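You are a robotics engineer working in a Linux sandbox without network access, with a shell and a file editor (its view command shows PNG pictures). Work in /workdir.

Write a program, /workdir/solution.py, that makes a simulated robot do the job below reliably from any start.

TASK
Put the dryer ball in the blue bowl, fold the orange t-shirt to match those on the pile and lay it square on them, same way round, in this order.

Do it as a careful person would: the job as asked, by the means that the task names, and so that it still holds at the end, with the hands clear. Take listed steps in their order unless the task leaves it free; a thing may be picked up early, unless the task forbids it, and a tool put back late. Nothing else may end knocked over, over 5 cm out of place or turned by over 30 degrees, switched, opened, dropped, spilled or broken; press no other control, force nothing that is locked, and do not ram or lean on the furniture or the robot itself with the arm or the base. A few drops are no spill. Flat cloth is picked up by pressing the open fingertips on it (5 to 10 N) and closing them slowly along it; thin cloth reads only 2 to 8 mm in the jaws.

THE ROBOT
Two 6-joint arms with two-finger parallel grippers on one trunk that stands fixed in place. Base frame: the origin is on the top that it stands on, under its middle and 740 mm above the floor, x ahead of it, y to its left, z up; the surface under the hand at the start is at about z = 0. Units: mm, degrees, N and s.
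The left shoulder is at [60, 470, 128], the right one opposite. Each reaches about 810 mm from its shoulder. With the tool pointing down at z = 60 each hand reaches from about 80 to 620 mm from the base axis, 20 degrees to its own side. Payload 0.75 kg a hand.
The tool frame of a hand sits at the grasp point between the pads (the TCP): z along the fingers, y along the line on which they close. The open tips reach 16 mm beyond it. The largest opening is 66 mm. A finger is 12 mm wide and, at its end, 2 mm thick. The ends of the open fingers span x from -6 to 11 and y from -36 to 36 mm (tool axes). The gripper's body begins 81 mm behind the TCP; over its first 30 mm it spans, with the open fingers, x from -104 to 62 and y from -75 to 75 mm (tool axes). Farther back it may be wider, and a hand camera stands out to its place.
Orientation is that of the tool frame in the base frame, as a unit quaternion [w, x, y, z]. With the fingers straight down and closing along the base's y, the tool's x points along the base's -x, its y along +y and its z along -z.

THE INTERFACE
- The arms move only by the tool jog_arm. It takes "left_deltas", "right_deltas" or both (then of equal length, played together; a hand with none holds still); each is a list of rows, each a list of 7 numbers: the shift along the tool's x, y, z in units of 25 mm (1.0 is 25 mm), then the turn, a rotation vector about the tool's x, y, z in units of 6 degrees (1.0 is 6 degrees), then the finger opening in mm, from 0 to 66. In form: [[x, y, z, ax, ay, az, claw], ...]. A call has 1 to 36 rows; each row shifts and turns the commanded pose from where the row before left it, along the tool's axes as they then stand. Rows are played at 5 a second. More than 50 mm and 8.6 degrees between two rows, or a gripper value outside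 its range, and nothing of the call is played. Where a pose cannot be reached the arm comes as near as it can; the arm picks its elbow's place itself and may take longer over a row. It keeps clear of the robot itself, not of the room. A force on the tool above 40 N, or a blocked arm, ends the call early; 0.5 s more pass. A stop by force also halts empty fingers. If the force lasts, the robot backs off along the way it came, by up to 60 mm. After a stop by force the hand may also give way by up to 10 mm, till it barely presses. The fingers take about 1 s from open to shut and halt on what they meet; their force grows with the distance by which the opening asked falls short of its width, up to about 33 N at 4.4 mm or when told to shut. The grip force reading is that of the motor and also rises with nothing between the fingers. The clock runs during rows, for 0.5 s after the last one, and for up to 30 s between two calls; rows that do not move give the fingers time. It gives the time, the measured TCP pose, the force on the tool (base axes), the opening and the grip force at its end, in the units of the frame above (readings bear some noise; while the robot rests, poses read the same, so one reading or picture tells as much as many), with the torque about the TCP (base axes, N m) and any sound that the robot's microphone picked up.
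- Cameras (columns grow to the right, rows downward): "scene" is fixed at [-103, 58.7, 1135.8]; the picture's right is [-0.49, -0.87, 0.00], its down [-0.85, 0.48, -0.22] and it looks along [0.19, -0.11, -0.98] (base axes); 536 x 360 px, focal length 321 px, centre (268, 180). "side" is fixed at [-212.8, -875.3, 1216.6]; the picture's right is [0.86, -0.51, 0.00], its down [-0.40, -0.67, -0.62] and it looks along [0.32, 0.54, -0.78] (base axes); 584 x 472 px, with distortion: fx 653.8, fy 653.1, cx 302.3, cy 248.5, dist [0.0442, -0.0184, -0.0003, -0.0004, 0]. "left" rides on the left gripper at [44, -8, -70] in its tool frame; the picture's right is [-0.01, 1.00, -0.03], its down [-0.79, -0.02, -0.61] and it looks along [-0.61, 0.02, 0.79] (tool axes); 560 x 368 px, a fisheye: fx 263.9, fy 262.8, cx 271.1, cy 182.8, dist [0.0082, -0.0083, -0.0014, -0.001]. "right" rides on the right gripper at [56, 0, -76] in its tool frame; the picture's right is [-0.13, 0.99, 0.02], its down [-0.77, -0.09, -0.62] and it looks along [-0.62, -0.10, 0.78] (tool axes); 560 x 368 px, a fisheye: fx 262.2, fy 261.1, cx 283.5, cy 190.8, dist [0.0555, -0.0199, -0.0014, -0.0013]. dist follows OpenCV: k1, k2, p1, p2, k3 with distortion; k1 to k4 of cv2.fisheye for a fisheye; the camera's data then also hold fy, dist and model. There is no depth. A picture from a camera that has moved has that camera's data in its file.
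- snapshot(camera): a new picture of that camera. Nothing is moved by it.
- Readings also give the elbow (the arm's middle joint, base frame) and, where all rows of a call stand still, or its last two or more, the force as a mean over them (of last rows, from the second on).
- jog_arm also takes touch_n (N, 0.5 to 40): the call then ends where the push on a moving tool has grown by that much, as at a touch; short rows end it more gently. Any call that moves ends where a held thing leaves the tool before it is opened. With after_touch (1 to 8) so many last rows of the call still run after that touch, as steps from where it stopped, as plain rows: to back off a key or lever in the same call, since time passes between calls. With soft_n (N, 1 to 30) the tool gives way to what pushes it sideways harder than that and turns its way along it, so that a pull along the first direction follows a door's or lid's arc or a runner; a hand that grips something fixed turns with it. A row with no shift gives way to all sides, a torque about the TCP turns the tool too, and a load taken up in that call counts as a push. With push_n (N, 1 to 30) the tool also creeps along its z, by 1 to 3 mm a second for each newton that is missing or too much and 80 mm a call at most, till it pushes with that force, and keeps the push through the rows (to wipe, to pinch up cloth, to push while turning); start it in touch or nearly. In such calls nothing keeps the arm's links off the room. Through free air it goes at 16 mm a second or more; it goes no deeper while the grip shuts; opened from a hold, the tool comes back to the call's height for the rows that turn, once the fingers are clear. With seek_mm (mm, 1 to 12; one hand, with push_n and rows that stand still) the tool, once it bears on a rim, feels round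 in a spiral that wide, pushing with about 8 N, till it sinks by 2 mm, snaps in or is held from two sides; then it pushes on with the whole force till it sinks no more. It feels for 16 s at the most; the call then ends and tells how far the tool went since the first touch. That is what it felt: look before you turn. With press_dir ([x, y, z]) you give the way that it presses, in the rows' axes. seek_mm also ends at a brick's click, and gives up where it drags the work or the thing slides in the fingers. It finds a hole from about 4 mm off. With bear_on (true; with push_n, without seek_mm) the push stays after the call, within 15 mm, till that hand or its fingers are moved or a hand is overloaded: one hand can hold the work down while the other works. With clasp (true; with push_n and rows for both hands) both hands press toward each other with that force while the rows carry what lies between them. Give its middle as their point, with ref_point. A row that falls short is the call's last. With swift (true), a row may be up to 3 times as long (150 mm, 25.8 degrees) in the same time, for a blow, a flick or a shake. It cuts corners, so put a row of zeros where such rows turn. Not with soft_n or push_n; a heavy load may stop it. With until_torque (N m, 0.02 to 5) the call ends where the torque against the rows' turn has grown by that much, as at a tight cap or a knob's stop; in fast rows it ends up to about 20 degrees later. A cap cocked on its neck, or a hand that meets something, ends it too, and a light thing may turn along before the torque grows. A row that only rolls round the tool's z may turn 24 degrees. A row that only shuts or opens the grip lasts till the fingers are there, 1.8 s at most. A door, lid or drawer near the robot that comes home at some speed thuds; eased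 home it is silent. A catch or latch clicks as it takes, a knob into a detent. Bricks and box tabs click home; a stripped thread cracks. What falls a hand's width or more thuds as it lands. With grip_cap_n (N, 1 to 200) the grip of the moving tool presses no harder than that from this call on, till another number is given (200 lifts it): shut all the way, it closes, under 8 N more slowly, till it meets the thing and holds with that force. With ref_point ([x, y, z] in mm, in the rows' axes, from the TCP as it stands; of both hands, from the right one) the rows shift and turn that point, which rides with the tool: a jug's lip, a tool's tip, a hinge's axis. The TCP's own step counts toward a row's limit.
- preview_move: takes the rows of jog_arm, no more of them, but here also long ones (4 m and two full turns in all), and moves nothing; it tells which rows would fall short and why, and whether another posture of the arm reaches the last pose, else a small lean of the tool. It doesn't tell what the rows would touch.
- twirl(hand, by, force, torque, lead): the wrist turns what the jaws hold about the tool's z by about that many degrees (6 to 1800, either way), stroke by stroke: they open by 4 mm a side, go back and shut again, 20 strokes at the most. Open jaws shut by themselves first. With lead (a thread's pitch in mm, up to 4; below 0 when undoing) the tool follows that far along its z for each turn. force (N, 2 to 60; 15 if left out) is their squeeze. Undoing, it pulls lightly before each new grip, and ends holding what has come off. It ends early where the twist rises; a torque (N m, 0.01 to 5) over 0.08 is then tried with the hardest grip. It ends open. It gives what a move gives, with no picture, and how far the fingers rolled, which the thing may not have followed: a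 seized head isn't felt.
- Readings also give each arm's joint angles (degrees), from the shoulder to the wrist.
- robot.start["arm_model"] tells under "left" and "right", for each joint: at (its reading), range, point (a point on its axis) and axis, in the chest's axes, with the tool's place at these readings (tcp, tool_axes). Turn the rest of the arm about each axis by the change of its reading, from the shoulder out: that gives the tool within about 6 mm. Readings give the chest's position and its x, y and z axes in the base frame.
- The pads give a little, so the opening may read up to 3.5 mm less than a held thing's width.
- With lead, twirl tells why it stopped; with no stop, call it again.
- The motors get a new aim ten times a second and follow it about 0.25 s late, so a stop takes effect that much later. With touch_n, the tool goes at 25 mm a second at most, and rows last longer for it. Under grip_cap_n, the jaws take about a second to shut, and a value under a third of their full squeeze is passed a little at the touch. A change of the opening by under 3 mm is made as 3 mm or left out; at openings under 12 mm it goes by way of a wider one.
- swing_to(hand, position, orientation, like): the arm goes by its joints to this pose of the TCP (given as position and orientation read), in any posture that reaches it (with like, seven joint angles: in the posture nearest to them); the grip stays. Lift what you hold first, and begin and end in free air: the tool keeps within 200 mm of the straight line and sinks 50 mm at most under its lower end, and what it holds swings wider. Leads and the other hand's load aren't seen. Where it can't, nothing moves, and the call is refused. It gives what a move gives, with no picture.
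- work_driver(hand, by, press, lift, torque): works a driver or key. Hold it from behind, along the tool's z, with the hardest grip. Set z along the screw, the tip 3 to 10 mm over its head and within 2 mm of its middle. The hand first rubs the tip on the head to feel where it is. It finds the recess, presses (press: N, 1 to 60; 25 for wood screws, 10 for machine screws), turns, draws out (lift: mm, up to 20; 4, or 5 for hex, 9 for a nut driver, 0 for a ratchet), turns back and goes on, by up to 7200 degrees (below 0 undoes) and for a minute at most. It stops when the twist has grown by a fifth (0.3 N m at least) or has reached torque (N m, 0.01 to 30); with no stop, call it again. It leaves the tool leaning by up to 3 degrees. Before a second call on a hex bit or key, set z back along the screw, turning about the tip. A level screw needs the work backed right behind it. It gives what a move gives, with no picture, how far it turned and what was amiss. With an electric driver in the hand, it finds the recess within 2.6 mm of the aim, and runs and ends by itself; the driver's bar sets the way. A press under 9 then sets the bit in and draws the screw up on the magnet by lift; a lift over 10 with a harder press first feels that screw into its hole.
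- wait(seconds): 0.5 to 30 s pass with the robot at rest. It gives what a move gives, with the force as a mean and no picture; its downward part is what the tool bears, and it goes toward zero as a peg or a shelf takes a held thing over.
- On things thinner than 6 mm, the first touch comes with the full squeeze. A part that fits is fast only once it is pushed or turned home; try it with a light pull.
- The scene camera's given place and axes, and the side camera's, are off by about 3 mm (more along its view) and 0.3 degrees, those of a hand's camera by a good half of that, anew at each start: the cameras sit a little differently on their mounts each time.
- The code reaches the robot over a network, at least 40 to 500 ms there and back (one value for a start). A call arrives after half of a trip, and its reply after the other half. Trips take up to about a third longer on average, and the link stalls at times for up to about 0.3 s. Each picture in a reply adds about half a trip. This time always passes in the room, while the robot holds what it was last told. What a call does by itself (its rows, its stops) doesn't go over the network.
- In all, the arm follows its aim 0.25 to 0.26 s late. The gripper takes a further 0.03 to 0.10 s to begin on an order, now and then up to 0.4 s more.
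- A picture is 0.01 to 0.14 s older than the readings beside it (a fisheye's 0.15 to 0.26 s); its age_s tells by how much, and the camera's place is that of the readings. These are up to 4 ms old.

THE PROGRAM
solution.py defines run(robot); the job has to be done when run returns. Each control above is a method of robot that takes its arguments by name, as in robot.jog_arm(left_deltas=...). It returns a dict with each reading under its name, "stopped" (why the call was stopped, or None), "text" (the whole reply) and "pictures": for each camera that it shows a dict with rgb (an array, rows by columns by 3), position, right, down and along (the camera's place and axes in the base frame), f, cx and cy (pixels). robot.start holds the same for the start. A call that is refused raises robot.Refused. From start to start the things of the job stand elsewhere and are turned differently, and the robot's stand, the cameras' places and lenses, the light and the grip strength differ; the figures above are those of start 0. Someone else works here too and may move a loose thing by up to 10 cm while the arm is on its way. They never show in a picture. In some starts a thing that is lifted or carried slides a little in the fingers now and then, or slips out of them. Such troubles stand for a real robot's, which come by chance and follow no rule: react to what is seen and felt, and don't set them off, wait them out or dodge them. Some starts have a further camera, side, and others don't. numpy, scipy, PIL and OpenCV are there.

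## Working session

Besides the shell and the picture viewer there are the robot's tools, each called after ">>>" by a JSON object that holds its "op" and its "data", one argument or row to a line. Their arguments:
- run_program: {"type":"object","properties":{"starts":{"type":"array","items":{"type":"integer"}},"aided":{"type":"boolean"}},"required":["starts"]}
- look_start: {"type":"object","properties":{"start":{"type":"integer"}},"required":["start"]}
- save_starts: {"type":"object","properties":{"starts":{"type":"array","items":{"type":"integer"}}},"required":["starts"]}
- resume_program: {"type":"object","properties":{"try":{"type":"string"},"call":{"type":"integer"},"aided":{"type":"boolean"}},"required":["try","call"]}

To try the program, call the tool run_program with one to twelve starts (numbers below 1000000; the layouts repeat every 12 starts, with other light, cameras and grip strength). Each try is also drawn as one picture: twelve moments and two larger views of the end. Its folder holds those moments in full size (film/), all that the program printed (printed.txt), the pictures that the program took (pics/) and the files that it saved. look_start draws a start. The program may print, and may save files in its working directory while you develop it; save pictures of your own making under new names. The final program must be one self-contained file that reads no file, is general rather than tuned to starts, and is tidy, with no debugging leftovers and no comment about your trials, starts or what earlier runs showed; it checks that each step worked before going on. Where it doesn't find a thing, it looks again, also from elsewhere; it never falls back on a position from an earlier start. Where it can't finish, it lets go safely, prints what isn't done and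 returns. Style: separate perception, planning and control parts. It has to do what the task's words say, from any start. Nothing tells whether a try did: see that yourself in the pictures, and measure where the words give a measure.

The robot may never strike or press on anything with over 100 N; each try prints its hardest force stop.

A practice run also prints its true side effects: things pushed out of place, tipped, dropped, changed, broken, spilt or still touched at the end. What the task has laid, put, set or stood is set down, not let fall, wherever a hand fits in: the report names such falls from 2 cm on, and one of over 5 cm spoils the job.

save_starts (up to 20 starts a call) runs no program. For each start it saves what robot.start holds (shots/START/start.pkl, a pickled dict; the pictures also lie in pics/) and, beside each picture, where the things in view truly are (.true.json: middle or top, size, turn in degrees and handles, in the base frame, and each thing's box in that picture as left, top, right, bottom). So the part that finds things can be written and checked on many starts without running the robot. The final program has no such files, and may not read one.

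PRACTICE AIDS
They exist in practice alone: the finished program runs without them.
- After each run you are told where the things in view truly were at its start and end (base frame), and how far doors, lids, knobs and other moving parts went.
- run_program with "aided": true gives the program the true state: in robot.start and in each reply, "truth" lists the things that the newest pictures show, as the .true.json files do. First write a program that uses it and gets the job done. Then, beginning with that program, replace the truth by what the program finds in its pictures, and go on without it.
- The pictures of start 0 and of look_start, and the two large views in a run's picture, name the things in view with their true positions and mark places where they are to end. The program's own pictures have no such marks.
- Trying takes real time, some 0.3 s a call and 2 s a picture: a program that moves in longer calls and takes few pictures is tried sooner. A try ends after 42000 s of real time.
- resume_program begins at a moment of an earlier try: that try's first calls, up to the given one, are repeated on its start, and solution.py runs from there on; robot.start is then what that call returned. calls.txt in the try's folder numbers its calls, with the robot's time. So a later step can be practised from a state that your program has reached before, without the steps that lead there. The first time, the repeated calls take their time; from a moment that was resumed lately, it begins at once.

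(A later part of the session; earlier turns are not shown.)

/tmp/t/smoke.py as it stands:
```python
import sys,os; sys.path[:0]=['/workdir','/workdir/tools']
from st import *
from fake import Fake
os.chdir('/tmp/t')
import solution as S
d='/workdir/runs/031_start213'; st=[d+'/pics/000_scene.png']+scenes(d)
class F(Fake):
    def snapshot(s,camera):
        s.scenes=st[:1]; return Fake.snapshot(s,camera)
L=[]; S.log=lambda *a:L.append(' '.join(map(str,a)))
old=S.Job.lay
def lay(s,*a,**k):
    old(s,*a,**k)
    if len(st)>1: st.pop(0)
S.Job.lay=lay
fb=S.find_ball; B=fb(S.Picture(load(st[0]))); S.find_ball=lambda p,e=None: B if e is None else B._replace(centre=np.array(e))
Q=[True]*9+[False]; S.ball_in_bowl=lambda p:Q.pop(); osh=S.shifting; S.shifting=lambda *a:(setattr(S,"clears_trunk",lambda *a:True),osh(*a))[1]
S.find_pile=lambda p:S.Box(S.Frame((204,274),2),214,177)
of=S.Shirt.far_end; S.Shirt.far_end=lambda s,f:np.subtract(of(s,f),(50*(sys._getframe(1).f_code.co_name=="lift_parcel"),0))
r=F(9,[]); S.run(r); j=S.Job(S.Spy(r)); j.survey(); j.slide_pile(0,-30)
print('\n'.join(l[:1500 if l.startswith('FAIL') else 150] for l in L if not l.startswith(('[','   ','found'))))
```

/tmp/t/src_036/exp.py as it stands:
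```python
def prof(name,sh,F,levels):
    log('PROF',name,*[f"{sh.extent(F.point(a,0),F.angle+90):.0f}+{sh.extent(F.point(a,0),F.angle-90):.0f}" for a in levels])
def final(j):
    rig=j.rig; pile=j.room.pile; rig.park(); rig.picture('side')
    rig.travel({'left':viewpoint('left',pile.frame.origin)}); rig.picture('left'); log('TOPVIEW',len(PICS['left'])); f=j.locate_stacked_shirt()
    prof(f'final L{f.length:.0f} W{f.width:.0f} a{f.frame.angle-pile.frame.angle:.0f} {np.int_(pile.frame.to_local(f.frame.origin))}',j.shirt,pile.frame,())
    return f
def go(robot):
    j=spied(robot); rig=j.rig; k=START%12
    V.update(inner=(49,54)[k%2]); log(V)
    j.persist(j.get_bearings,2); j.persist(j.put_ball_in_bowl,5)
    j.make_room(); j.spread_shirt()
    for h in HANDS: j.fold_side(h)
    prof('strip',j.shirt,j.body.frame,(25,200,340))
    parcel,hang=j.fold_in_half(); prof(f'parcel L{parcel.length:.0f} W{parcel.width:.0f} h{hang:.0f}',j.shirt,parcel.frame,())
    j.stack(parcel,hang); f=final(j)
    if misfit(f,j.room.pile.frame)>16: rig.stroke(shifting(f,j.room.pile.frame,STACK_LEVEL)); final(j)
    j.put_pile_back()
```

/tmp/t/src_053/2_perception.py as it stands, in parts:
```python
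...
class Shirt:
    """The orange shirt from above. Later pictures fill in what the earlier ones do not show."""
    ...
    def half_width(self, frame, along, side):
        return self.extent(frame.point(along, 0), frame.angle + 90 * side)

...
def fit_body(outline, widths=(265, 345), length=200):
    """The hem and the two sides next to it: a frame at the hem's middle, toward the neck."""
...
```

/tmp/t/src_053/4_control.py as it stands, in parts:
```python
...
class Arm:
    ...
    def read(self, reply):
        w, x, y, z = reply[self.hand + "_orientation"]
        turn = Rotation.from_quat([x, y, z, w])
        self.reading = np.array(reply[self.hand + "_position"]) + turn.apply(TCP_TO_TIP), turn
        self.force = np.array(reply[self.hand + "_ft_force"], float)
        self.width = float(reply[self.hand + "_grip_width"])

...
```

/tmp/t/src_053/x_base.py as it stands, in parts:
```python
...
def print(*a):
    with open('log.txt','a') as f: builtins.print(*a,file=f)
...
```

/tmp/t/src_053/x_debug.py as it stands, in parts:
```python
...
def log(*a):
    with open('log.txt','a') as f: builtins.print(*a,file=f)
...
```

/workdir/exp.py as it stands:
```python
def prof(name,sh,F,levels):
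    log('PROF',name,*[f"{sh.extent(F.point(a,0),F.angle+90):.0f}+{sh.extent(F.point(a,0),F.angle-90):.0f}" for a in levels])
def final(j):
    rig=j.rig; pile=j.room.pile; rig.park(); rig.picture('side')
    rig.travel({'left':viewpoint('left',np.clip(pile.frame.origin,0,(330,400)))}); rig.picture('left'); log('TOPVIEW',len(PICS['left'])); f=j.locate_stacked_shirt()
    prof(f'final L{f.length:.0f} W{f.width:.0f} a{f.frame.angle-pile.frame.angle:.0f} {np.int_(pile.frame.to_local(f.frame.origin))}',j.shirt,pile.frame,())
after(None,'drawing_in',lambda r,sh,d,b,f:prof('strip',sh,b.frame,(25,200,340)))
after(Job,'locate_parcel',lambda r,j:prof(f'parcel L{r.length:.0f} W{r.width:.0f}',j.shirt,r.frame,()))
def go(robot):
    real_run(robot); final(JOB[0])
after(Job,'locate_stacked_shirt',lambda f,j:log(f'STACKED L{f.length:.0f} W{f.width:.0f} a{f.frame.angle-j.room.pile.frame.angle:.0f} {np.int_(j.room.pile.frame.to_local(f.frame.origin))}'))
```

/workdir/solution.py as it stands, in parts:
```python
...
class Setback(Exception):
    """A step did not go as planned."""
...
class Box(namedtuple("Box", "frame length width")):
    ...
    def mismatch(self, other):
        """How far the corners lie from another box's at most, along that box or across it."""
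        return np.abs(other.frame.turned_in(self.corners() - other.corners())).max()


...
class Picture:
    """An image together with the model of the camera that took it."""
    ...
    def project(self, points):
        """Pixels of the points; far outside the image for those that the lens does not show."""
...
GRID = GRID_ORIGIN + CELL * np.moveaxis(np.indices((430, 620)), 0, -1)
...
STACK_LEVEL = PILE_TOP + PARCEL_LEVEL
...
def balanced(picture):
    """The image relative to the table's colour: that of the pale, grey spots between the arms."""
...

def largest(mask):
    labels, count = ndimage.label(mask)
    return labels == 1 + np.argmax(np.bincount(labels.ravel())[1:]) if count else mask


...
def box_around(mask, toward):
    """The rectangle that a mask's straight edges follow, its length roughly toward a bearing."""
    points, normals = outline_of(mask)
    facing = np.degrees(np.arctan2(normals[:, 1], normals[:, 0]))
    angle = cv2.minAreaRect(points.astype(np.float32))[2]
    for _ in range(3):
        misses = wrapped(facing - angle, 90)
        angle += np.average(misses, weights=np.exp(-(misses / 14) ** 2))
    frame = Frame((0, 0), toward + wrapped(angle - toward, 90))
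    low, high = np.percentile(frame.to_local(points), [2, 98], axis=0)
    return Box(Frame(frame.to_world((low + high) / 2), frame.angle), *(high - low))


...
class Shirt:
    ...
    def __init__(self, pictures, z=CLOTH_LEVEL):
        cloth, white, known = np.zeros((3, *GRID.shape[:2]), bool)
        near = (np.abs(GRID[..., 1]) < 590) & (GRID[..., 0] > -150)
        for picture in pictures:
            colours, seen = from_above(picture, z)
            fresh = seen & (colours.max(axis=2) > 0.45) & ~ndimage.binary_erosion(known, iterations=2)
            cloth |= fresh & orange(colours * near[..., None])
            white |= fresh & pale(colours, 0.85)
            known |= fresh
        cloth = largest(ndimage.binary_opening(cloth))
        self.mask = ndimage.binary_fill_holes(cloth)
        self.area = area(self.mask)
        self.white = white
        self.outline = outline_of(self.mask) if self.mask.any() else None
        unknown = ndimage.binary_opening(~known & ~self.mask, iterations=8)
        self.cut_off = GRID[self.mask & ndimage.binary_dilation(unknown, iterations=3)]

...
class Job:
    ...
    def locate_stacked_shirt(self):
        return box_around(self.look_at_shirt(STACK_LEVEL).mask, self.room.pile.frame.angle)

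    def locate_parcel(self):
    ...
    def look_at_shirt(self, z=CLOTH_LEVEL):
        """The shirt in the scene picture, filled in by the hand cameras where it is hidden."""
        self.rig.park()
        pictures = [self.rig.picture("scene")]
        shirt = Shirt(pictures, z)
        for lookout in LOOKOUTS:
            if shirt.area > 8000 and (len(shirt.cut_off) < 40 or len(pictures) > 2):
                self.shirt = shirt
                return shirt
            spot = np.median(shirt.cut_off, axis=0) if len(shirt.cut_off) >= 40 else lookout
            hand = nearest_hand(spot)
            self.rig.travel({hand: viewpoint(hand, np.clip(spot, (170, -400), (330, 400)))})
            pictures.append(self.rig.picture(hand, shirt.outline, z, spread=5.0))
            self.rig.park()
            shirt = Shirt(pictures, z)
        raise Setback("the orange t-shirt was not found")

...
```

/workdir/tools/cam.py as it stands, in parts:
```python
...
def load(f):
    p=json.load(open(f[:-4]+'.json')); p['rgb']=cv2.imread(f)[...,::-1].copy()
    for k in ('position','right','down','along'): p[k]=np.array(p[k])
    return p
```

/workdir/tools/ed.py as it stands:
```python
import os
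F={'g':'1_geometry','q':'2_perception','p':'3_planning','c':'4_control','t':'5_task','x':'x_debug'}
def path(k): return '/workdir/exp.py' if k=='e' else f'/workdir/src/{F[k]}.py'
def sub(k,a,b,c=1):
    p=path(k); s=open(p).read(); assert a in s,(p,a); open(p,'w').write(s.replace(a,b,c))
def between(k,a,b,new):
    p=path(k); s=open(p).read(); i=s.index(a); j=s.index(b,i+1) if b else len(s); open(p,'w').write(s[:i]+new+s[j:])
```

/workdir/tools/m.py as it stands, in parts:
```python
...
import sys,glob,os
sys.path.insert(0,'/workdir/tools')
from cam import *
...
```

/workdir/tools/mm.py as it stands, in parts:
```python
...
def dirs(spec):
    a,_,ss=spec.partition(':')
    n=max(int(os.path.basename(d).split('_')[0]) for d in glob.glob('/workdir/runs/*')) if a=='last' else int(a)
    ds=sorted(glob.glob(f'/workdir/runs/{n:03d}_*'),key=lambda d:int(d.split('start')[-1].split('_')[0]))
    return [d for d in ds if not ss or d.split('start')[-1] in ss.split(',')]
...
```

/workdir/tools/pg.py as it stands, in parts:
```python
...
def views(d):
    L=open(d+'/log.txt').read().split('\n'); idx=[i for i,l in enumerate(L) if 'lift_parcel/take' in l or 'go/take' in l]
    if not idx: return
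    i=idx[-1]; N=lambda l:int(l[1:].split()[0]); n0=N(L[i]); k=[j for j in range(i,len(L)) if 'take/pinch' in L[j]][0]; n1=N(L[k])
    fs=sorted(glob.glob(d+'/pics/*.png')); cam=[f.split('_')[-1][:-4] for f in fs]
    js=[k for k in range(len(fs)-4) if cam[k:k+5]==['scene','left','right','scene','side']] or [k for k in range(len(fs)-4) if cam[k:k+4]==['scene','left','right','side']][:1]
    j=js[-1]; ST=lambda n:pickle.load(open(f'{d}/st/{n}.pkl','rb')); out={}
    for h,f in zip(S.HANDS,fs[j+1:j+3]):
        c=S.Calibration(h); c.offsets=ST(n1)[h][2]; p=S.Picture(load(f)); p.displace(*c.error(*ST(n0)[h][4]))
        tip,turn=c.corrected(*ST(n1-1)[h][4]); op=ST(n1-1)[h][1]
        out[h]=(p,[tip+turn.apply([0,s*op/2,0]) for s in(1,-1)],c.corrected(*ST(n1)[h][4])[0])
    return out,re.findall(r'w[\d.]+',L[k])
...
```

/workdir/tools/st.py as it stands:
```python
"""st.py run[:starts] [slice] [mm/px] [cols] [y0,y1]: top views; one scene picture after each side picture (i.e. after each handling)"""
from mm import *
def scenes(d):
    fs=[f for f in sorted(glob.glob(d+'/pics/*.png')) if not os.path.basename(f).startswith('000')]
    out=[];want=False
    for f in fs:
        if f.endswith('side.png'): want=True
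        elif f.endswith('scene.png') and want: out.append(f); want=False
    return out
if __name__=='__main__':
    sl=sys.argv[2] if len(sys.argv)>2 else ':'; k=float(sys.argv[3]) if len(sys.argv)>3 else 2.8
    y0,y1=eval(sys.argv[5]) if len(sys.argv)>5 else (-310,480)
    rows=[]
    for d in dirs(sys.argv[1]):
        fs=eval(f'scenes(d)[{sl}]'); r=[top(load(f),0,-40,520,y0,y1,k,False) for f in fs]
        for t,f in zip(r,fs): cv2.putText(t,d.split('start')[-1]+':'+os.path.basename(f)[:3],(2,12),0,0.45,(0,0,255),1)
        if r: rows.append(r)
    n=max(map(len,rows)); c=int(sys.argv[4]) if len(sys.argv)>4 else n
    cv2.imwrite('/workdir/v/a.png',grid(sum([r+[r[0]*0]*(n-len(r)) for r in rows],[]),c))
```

```bash
cd /workdir/tools; cat m.py | head -40; cat > /tmp/t/db.py <<'E'
import sys; sys.path.insert(0,'/workdir/tools')
from st import *
import re
from multiprocessing import Pool
def one(d):
    try:
        t=open(d+'/log.txt').read()
        s=re.findall(r'PROF strip (.*)',t); p=re.findall(r'PROF parcel L(\d+) W(\d+)',t); k=re.findall(r'STACKED L(\d+) W(\d+)',t)
        fs=scenes(d); allsc=sorted(glob.glob(d+'/pics/*_scene.png'))
        f=allsc[allsc.index(fs[1])+1]
        sh=S.Shirt([load(f)]); b=S.fit_body(sh.outline)
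        e=[max(sh.half_width(b.frame,a,sd) for a in (325,335,345))-b.width/2 for sd in (1,-1)]
        w=[[int(v) for v in x.split('+')] for x in s[-1].split()]
        return d[-12:].replace('_start',':'),round(b.width),*map(round,e),*sum(w,[]),int(p[0][1]),int(k[0][1])
    except Exception as ex: return None
ds=sum([dirs(str(r)) for r in (49,50,53,54)],[])
with Pool(8) as P: R=[r for r in P.map(one,ds) if r]
import pickle; pickle.dump(R,open('/tmp/t/db.pkl','wb'))
for r in sorted(R,key=lambda r:r[2]+r[3]): print(*r)
E
python /tmp/t/db.py
```

```text
"""montage: m.py rundir [cams] [from] [to] ; scene is drawn top-down"""
import sys,glob,os
sys.path.insert(0,'/workdir/tools')
from cam import *
def tile(f,W=480,H=400):
    p=load(f); n=os.path.basename(f)[:-4]
    if 'scene' in n: im=top(p,0,-130,570,-420,420,840/W)
    else:
        im=p['rgb'][...,::-1]; k=min(W/im.shape[1],H/im.shape[0]); im=cv2.resize(im,None,fx=k,fy=k,interpolation=cv2.INTER_AREA if k<1 else cv2.INTER_CUBIC)
    o=np.zeros((H,W,3),np.uint8); o[:im.shape[0],:im.shape[1]]=im[:H,:W]
    cv2.putText(o,n,(4,16),0,0.55,(0,0,0),3);cv2.putText(o,n,(4,16),0,0.55,(0,255,255),1)
    return o
def grid(ims,c=4):
    c=min(c,len(ims))
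    while len(ims)%c: ims.append(np.zeros_like(ims[0]))
    return np.vstack([np.hstack(ims[i:i+c]) for i in range(0,len(ims),c)])
def rundir(a):
    return sorted(glob.glob('/workdir/runs/*'),key=lambda d:int(os.path.basename(d).split('_')[0]))[-1] if a=='last' else glob.glob(f'/workdir/runs/{int(a):03d}_*')[0]
if __name__=='__main__':
    d=rundir(sys.argv[1]); cams=(sys.argv[2] if len(sys.argv)>2 else 'scene,side,left,right').split(',')
    lo=int(sys.argv[3]) if len(sys.argv)>3 else 1; hi=int(sys.argv[4]) if len(sys.argv)>4 else 9999
    W=int(sys.argv[5]) if len(sys.argv)>5 else 420
    fs=[f for f in sorted(glob.glob(d+'/pics/*.png')) if os.path.basename(f)[:-4].split('_')[1] in cams and lo<=int(os.path.basename(f).split('_')[0])<=hi]
    cv2.imwrite('/workdir/v/a.png',grid([tile(f,W,W*5//6) for f in fs],max(1,1700//W))); print(d,len(fs))
```

```bash
cd /workdir/tools; head -20 po.py; cat cam.py | head -20
```

```text
"""po.py runs: how far the final shirt's sides bulge beyond their median line (left, right), fill ratio"""
import sys; sys.path.insert(0,'/workdir')
from st import *
import solution as S
S.log=lambda *a:0
A=[]
for r in sys.argv[1].split('+'):
  out=[]
  for d in dirs(r):
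    f=sorted(glob.glob(d+'/pics/*left.png'))[-1]; sh=S.Shirt([S.Picture(load(f))],70); b=S.box_around(sh.mask,0); F=b.frame
    al,ac=F.to_local(sh.outline.points).T; n=F.turned_in(sh.outline.normals)
    v=[(s*ac).max()-np.median((s*ac)[(s*n[:,1]>0.8)&(s*ac>60)]) for s in (1,-1)]
    w,h=cv2.minAreaRect(np.float32(sh.outline.points))[1]
    out.append(f'{d[-3:]}:{v[0]:.0f},{v[1]:.0f} {max(w,h):.0f}x{min(w,h):.0f} {sh.area/w/h:.2f}'); A.append(v+[max(w,h),min(w,h)])
  print(' | '.join(out))
print(np.median(A,0),np.std(A,0))
import numpy as np, cv2, pickle, json
def project(p, P):
    P=np.asarray(P,float); d=P-np.asarray(p['position'])
    x=d@np.asarray(p['right']); y=d@np.asarray(p['down']); z=d@np.asarray(p['along'])
    k=p.get('dist'); fy=p.get('fy',p['f'])
    if p.get('model')=='fisheye':
        r=np.hypot(x,y); t=np.arctan2(r,z); t2=t*t
        s=t*(1+t2*(k[0]+t2*(k[1]+t2*(k[2]+t2*k[3]))))/np.maximum(r,1e-9)
        s=np.where(t>1.45,1e3,s)
        a,b=x*s,y*s
    else:
        a,b=x/z,y/z
        if k is not None:
            r2=a*a+b*b; g=1+r2*(k[0]+r2*(k[1]+r2*k[4]))
            a,b=a*g+2*k[2]*a*b+k[3]*(r2+2*a*a), b*g+k[2]*(r2+2*b*b)+2*k[3]*a*b
    return np.stack([p['f']*a+p['cx'],fy*b+p['cy']],-1)
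def top(p,z=0,x0=-350,x1=600,y0=-700,y1=700,res=2.0,grid=True):
    # picture: up = +x, left = +y
    xs=np.arange(x1,x0,-res); ys=np.arange(y1,y0,-res)
    X,Y=np.meshgrid(xs,ys,indexing='ij')
```

```bash
cd /workdir/tools; sed -i "s#^import re#import re; sys.path.insert(0,'/workdir'); import solution as S; S.log=lambda *a:0#; s#S.Shirt(\[load(f)\])#S.Shirt([S.Picture(load(f))])#" /tmp/t/db.py; python /tmp/t/db.py
```

```text
050:344 303 16 16 83 68 102 83 97 82 196 222
049:326 306 13 24 66 85 96 87 100 89 192 202
049:332 306 17 28 71 82 91 82 90 91 182 200
049:330 304 14 33 70 75 89 78 101 81 184 186
054:364 309 14 43 41 86 95 86 99 88 193 205
050:347 310 37 23 74 85 94 73 101 84 185 200
053:348 315 15 48 75 86 92 83 96 87 182 190
054:368 309 41 26 58 111 88 95 107 80 196 199
053:356 318 42 27 61 86 82 77 88 83 171 176
053:354 310 50 21 68 67 81 82 90 88 178 179
054:369 308 44 27 68 83 86 85 96 97 193 213
050:340 314 51 21 76 79 87 82 91 84 177 187
050:342 311 19 55 79 84 89 86 93 90 190 201
049:325 322 37 47 81 83 85 85 88 92 180 185
053:352 307 36 52 66 79 82 84 86 88 177 191
050:346 317 48 41 72 73 93 86 95 88 185 193
054:362 321 43 48 80 67 90 87 89 98 188 191
049:328 311 78 17 65 76 87 88 90 89 187 195
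049:335 312 74 21 72 73 86 85 88 85 174 199
050:345 319 74 24 74 83 81 88 79 92 174 176
053:350 306 46 55 67 82 91 77 95 82 176 186
049:331 315 16 87 81 84 86 85 92 89 178 185
050:343 314 14 89 91 76 94 81 89 90 184 196
054:361 321 62 44 79 72 87 83 86 89 172 191
054:365 311 79 27 77 80 92 87 95 93 188 191
053:358 322 76 35 69 82 82 85 82 92 181 199
054:366 309 30 85 79 77 89 78 89 83 175 181
054:363 317 80 37 68 73 90 79 96 83 181 185
053:355 317 76 49 77 78 83 86 79 94 178 189
049:329 323 81 46 71 82 81 83 88 85 177 190
049:327 315 80 48 75 85 87 92 90 95 189 191
050:339 324 80 49 76 83 92 89 94 93 188 193
050:341 318 47 90 64 82 83 81 87 85 176 182
050:336 316 83 59 69 84 78 89 83 95 178 189
053:349 324 69 92 76 81 92 85 97 92 190 189
049:334 315 74 89 77 78 82 83 80 87 172 181
050:337 323 75 92 73 84 86 86 90 91 179 188
053:351 320 82 85 70 91 83 86 86 87 182 180
053:357 322 77 90 80 81 87 84 85 95 177 184
053:359 324 80 87 78 69 85 77 84 83 173 183
054:371 320 77 90 77 80 87 81 88 83 175 190
054:370 320 78 90 76 81 81 88 81 97 177 189
053:353 321 81 90 75 83 84 87 89 90 181 187
054:367 320 82 89 70 79 82 85 86 85 178 193
049:324 316 81 92 77 84 85 86 87 88 178 182
049:333 317 78 95 80 85 91 88 87 92 181 184
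050:338 320 85 88 78 86 89 85 91 86 186 195
054:360 327 86 89 79 82 86 87 77 95 179 187
```

```bash
cd /workdir; grep -B4 -A3 "passed its limit" runs/049_start335/log.txt | cut -c1-190 | head -12; grep -l "passed its limit" runs/0[45]*/log.txt; python - <<'E'
import glob,re,os
for d in sorted(glob.glob('runs/05[34]_*')):
    L=open(d+'/log.txt').read().split('\n')
    i=[k for k,l in enumerate(L) if 'lift_parcel/take' in l][0]
    j=[k for k,l in enumerate(L) if k>i and 'take/pinch' in l][0]
    f=lambda l:' '.join(re.findall(r'F\[[^\]]*\]|w[\d.]+|e\[[^\]]*\]',l))
    print(d[-3:],f(L[j-1]),'=>',f(L[j]))
E
```

```text
[203 306s/1232] pinch/press l[365 29 4] e[-2 0 7] F[ 0 0 16] w44.9 L11 | r[ 366 -106 6] e[1 2 7] F[1 1 3] w45.2 L13
[204 307s/1244] pinch/press l[365 29 4] e[-2 1 0] F[-2 3 6] w44.7 L11 | r[ 366 -106 4] e[ 1 3 11] F[-2 -4 12] w45.5 L13
[205 307s/1257] pinch/press l[365 29 4] e[-2 0 5] F[-1 1 11] w44.7 L11
[206 309s/1282] take/pinch l[367 17 3] e[ 1 16 9] F[0 1 1] w19.4 L14 | r[ 368 -101 3] e[ 4 -19 14] F[1 0 2] w20.3 L16
   !! ['stopped in row 4 (right hand): the force on the tool passed its limit at 42 N (the readings are from after the stop); the commanded pose is now the measured one']
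SETBACK a move was cut short (stopped in row 4 (right hand): the force on the tool passed its limit at 42 N (the readings are from after the stop); the commanded pose is now the measured one
MISS
[207 310s/1299] _lg/let_go l[367 18 3] e[ 1 -1 8] F[ 2 -2 1] w24.4 L14 | r[ 368 -101 3] e[2 1 7] F[3 4 2] w24.4 L16
[208 311s/1316] _lg/let_go l[363 27 60] e[-3 2 -5] F[ 0 -1 -6] w23.5 L13 | r[ 364 -111 59] e[-3 -3 -4] F[ 1 1 -5] w24.1 L14
runs/042_start292/log.txt
runs/042_start295/log.txt
runs/049_start335/log.txt
runs/054_start362/log.txt
348 e[ 1 3 11] F[-1 -2 13] w50.3 => e[ 6 0 11] F[ 4 -1 12] w6.6 e[ 8 3 17] F[ 4 1 15] w9.0
349 e[0 1 6] F[-2 -3 9] w55.5 => e[ 6 -2 13] F[ 3 -1 12] w8.7 e[ 4 1 10] F[ 4 2 11] w8.0
350 e[ 4 -4 14] F[ 1 0 11] w46.9 => e[ 6 -6 16] F[ 3 -2 10] w5.1 e[ 7 5 21] F[ 5 2 13] w8.4
351 e[-1 1 9] F[-1 -2 13] w49.9 => e[ 5 -3 13] F[ 4 -5 11] w7.4 e[ 5 3 13] F[ 2 0 12] w8.7
352 e[-1 0 5] F[ 1 -1 9] w47.5 e[ 0 -1 6] F[ 0 1 10] w46.8 => e[ 4 -1 11] F[ 2 0 12] w6.8 e[5 0 9] F[ 5 2 13] w8.3
353 e[ 3 0 12] F[ 0 2 14] w49.8 e[-2 0 11] F[-2 -3 13] w50.1 => e[ 8 -3 17] F[ 4 0 13] w8.1 e[ 5 1 15] F[ 1 1 13] w8.7
354 e[-1 -1 11] F[-2 1 14] w48.3 => e[ 5 -4 16] F[ 2 0 14] w9.0 e[ 3 5 10] F[ 4 1 11] w8.1
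355 e[-2 -4 10] F[-2 2 12] w41.4 => e[ 4 -7 15] F[ 2 -1 16] w8.9 e[ 6 2 10] F[ 4 4 12] w7.9
356 e[ 1 -1 11] F[-1 4 13] w43.5 => e[10 -2 17] F[ 3 3 16] w8.6 e[13 -4 14] F[ 1 -5 14] w7.7
357 e[ 1 0 11] F[-2 2 15] w48.5 => e[ 8 -4 16] F[ 3 -1 14] w9.0 e[ 9 3 15] F[ 4 2 14] w8.0
358 e[ 2 -1 9] F[ 0 -1 11] w47.5 => e[ 7 -3 12] F[ 5 -3 12] w7.6 e[ 6 1 12] F[ 3 0 14] w7.6
359 e[ 2 -4 14] F[ 1 -1 10] w38.6 e[ 2 1 10] F[-1 -1 8] w43.9 => e[ 6 -6 17] F[ 2 -2 12] w9.7 e[ 8 3 16] F[ 2 -1 14] w8.0
360 e[ 2 -1 5] F[0 1 8] w44.2 => e[ 6 -1 11] F[ 2 0 12] w7.4 e[ 5 1 12] F[ 3 2 14] w8.3
361 e[ 0 1 11] F[ 0 0 12] w44.8 => e[ 7 -1 13] F[ 2 -1 13] w8.2 e[ 6 1 15] F[ 4 2 13] w8.8
362 e[ 0 -3 11] F[-1 1 13] w52.7 e[-1 -1 12] F[-2 -2 13] w50.8 => e[ 2 24 14] F[-2 1 0] w22.7 e[ 1 -27 15] F[0 2 1] w21.9
363 e[3 0 8] F[ 1 -1 10] w50.4 => e[ 6 -1 12] F[ 5 -4 13] w8.3 e[ 8 0 14] F[ 2 -2 12] w7.8
364 e[ 1 0 10] F[ 0 0 13] w56.7 => e[ 4 -3 14] F[ 3 -1 14] w8.1 e[ 9 1 15] F[ 4 1 15] w7.3
365 e[1 1 9] F[-3 -3 11] w50.2 => e[ 7 -5 14] F[ 4 -1 15] w8.2 e[ 7 4 15] F[ 1 0 15] w8.2
366 e[-3 0 8] F[ 0 0 14] w46.6 e[5 3 8] F[ 1 -1 9] w46.9 => e[ 2 -2 12] F[ 4 0 14] w8.8 e[10 4 13] F[ 4 0 14] w9.2
367 e[ 0 -5 6] F[0 0 7] w49.3 e[2 1 7] F[1 1 8] w46.1 => e[ 5 -6 12] F[ 4 -2 14] w8.7 e[ 8 3 12] F[ 2 1 12] w8.3
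368 e[2 2 4] F[ 0 1 10] w56.2 => e[4 0 9] F[ 4 -2 10] w8.3 e[ 8 0 15] F[ 1 -2 14] w9.4
369 e[ 2 0 11] F[ 0 -1 14] w55.9 => e[ 7 0 13] F[ 5 -3 10] w8.0 e[ 7 2 14] F[ 5 3 14] w8.3
370 e[ 3 -1 9] F[ 0 -1 7] w47.0 e[ 0 -1 4] F[1 1 7] w47.2 => e[ 7 -3 13] F[ 4 -2 12] w8.9 e[4 1 8] F[ 0 -1 10] w8.1
371 e[ 0 -2 11] F[ 2 -2 12] w46.0 e[0 1 8] F[-2 -2 10] w46.8 => e[ 6 -3 16] F[ 4 -2 13] w8.5 e[ 7 3 14] F[ 1 -1 15] w8.6
```

```bash
cd /workdir/tools; python - <<'E'
from ed import *
sub('q','''def largest(mask):
    labels, count = ndimage.label(mask)
    return labels == 1 + np.argmax(np.bincount(labels.ravel())[1:]) if count else mask
''','''def largest(mask, within=True):
    """The patch of a mask that has the most cells, counting only those within another mask."""
    labels, counted = ndimage.label(mask)[0], mask & within
    return labels == np.argmax(np.bincount(labels[counted])) if counted.any() else counted
''')
sub('q','''        cloth = largest(ndimage.binary_opening(cloth))
''','''        # Wooden tops beside the table are warm in colour too, but do not reach in between the arms.
        cloth = largest(ndimage.binary_opening(cloth), (np.abs(GRID[..., 1]) < 440) & (GRID[..., 0] > 0))
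''')
sub('t','''        for _ in range(3):
            if self.top_shirt.mismatch(self.top_shirt._replace(frame=pile.frame)) < 15:
''','''        for tolerance in (16, 21, 25):
            if self.top_shirt.mismatch(self.top_shirt._replace(frame=pile.frame)) < tolerance:
''')
E
cd ..; ./mk; cat > /tmp/t/wd.py <<'E'
import sys; sys.path.insert(0,'/workdir/tools'); sys.path.insert(0,'/workdir')
from st import *
import solution as S; S.log=lambda *a:0
from scipy import ndimage
from multiprocessing import Pool
def one(f):
    # paint the shirt out and see what else the finder would take
    p=load(f); P=S.Picture(p); sh=S.Shirt([P],10)
    if not sh.mask.any(): return f,None
    px=P.project(np.c_[S.GRID[ndimage.binary_dilation(sh.mask,iterations=8)],np.full(ndimage.binary_dilation(sh.mask,iterations=8).sum(),10)])
    m=np.zeros(p['rgb'].shape[:2],np.uint8); cv2.fillConvexPoly(m,cv2.convexHull(np.int32(px)),1)
    rgb=p['rgb'].copy(); rgb[m>0]=np.median(P.rgb/np.maximum(S.balanced(P),1e-6),axis=(0,1)); p['rgb']=rgb
    s2=S.Shirt([S.Picture(p)],74)
    return f,(int(s2.area),np.int_(s2.middle).tolist(),len(s2.cut_off)) if s2.area else None
fs=[d+'/pics/000_scene.png' for d in sorted(glob.glob('/workdir/runs/0[3-5]*')) if os.path.exists(d+'/pics/000_scene.png')]+sorted(glob.glob('/workdir/shots/*/pics/*scene.png'))
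with Pool(8) as P: R=P.map(one,fs)
print(len(R))
for f,r in R:
    if r and r[0]>100: print(f[9:30],r)
E
python /tmp/t/wd.py
```

```text
unused ['START']
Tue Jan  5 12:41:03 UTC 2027
262
runs/037_start253/pic (108, [42, -111], 0)
runs/043_start300/pic (2392, [366, -195], 0)
runs/049_start325/pic (432, [49, -121], 0)
runs/049_start328/pic (260, [31, -373], 47)
shots/53/pics/000_sce (1488, [322, -221], 0)
shots/60/pics/000_sce (1000, [372, -178], 0)
```

```bash
cd /workdir/tools; python - <<'E'
from ed import *
sub('t','''            if shirt.area > 8000 and (len(shirt.cut_off) < 40 or len(pictures) > 2):
                self.shirt = shirt
                return shirt
            spot = np.median(shirt.cut_off, axis=0) if len(shirt.cut_off) >= 40 else lookout
''','''            partly_seen = shirt.area > 1500 and len(shirt.cut_off) >= 40
            if shirt.area > 8000 and (not partly_seen or len(pictures) > 2):
                self.shirt = shirt
                return shirt
            spot = np.median(shirt.cut_off, axis=0) if partly_seen else lookout
''')
sub('t','''        return box_around(self.look_at_shirt(STACK_LEVEL).mask, self.room.pile.frame.angle)
''','''        parcel = box_around(self.look_at_shirt(STACK_LEVEL).mask, self.room.pile.frame.angle)
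        if min(parcel.length, parcel.width) < 140:
            raise Setback("the folded t-shirt was not seen whole")
        return parcel
''')
E
cd ..; ./mk; python - <<'E'
import sys; sys.path.insert(0,'/workdir/tools'); sys.path.insert(0,'/workdir')
from st import *
import solution as S; S.log=lambda *a:0
d='/workdir/runs/054_start368/pics/'
for ns in (['262_scene'],['262_scene','264_right'],['262_scene','278_left'],['242_scene'],['242_scene','244_left'],['242_scene','244_left','247_left']):
    sh=S.Shirt([S.Picture(load(d+n+'.png')) for n in ns],74); print(ns,sh.area,len(sh.cut_off),sh.middle if sh.area else None)
E
python /tmp/t/pl.py > /tmp/t/pl.out; grep -c 'FAIL\|WRAP' /tmp/t/pl.out; cd tools; python /tmp/t/smoke.py | grep -c FAIL
```

```text
unused ['START']
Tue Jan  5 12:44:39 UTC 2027
['262_scene'] 0.0 0 None
['262_scene', '264_right'] 0.0 0 None
['262_scene', '278_left'] 38104.0 122 [284.7 363.8]
['242_scene'] 12268.0 299 [276.  232.7]
['242_scene', '244_left'] 36552.0 75 [284.4 291.5]
['242_scene', '244_left', '247_left'] 38568.0 0 [289.7 294.3]
0
0
```

```bash
cd /workdir; rm -rf /tmp/t/src_055; cp -r src /tmp/t/src_055
```

```text
(no output)
```

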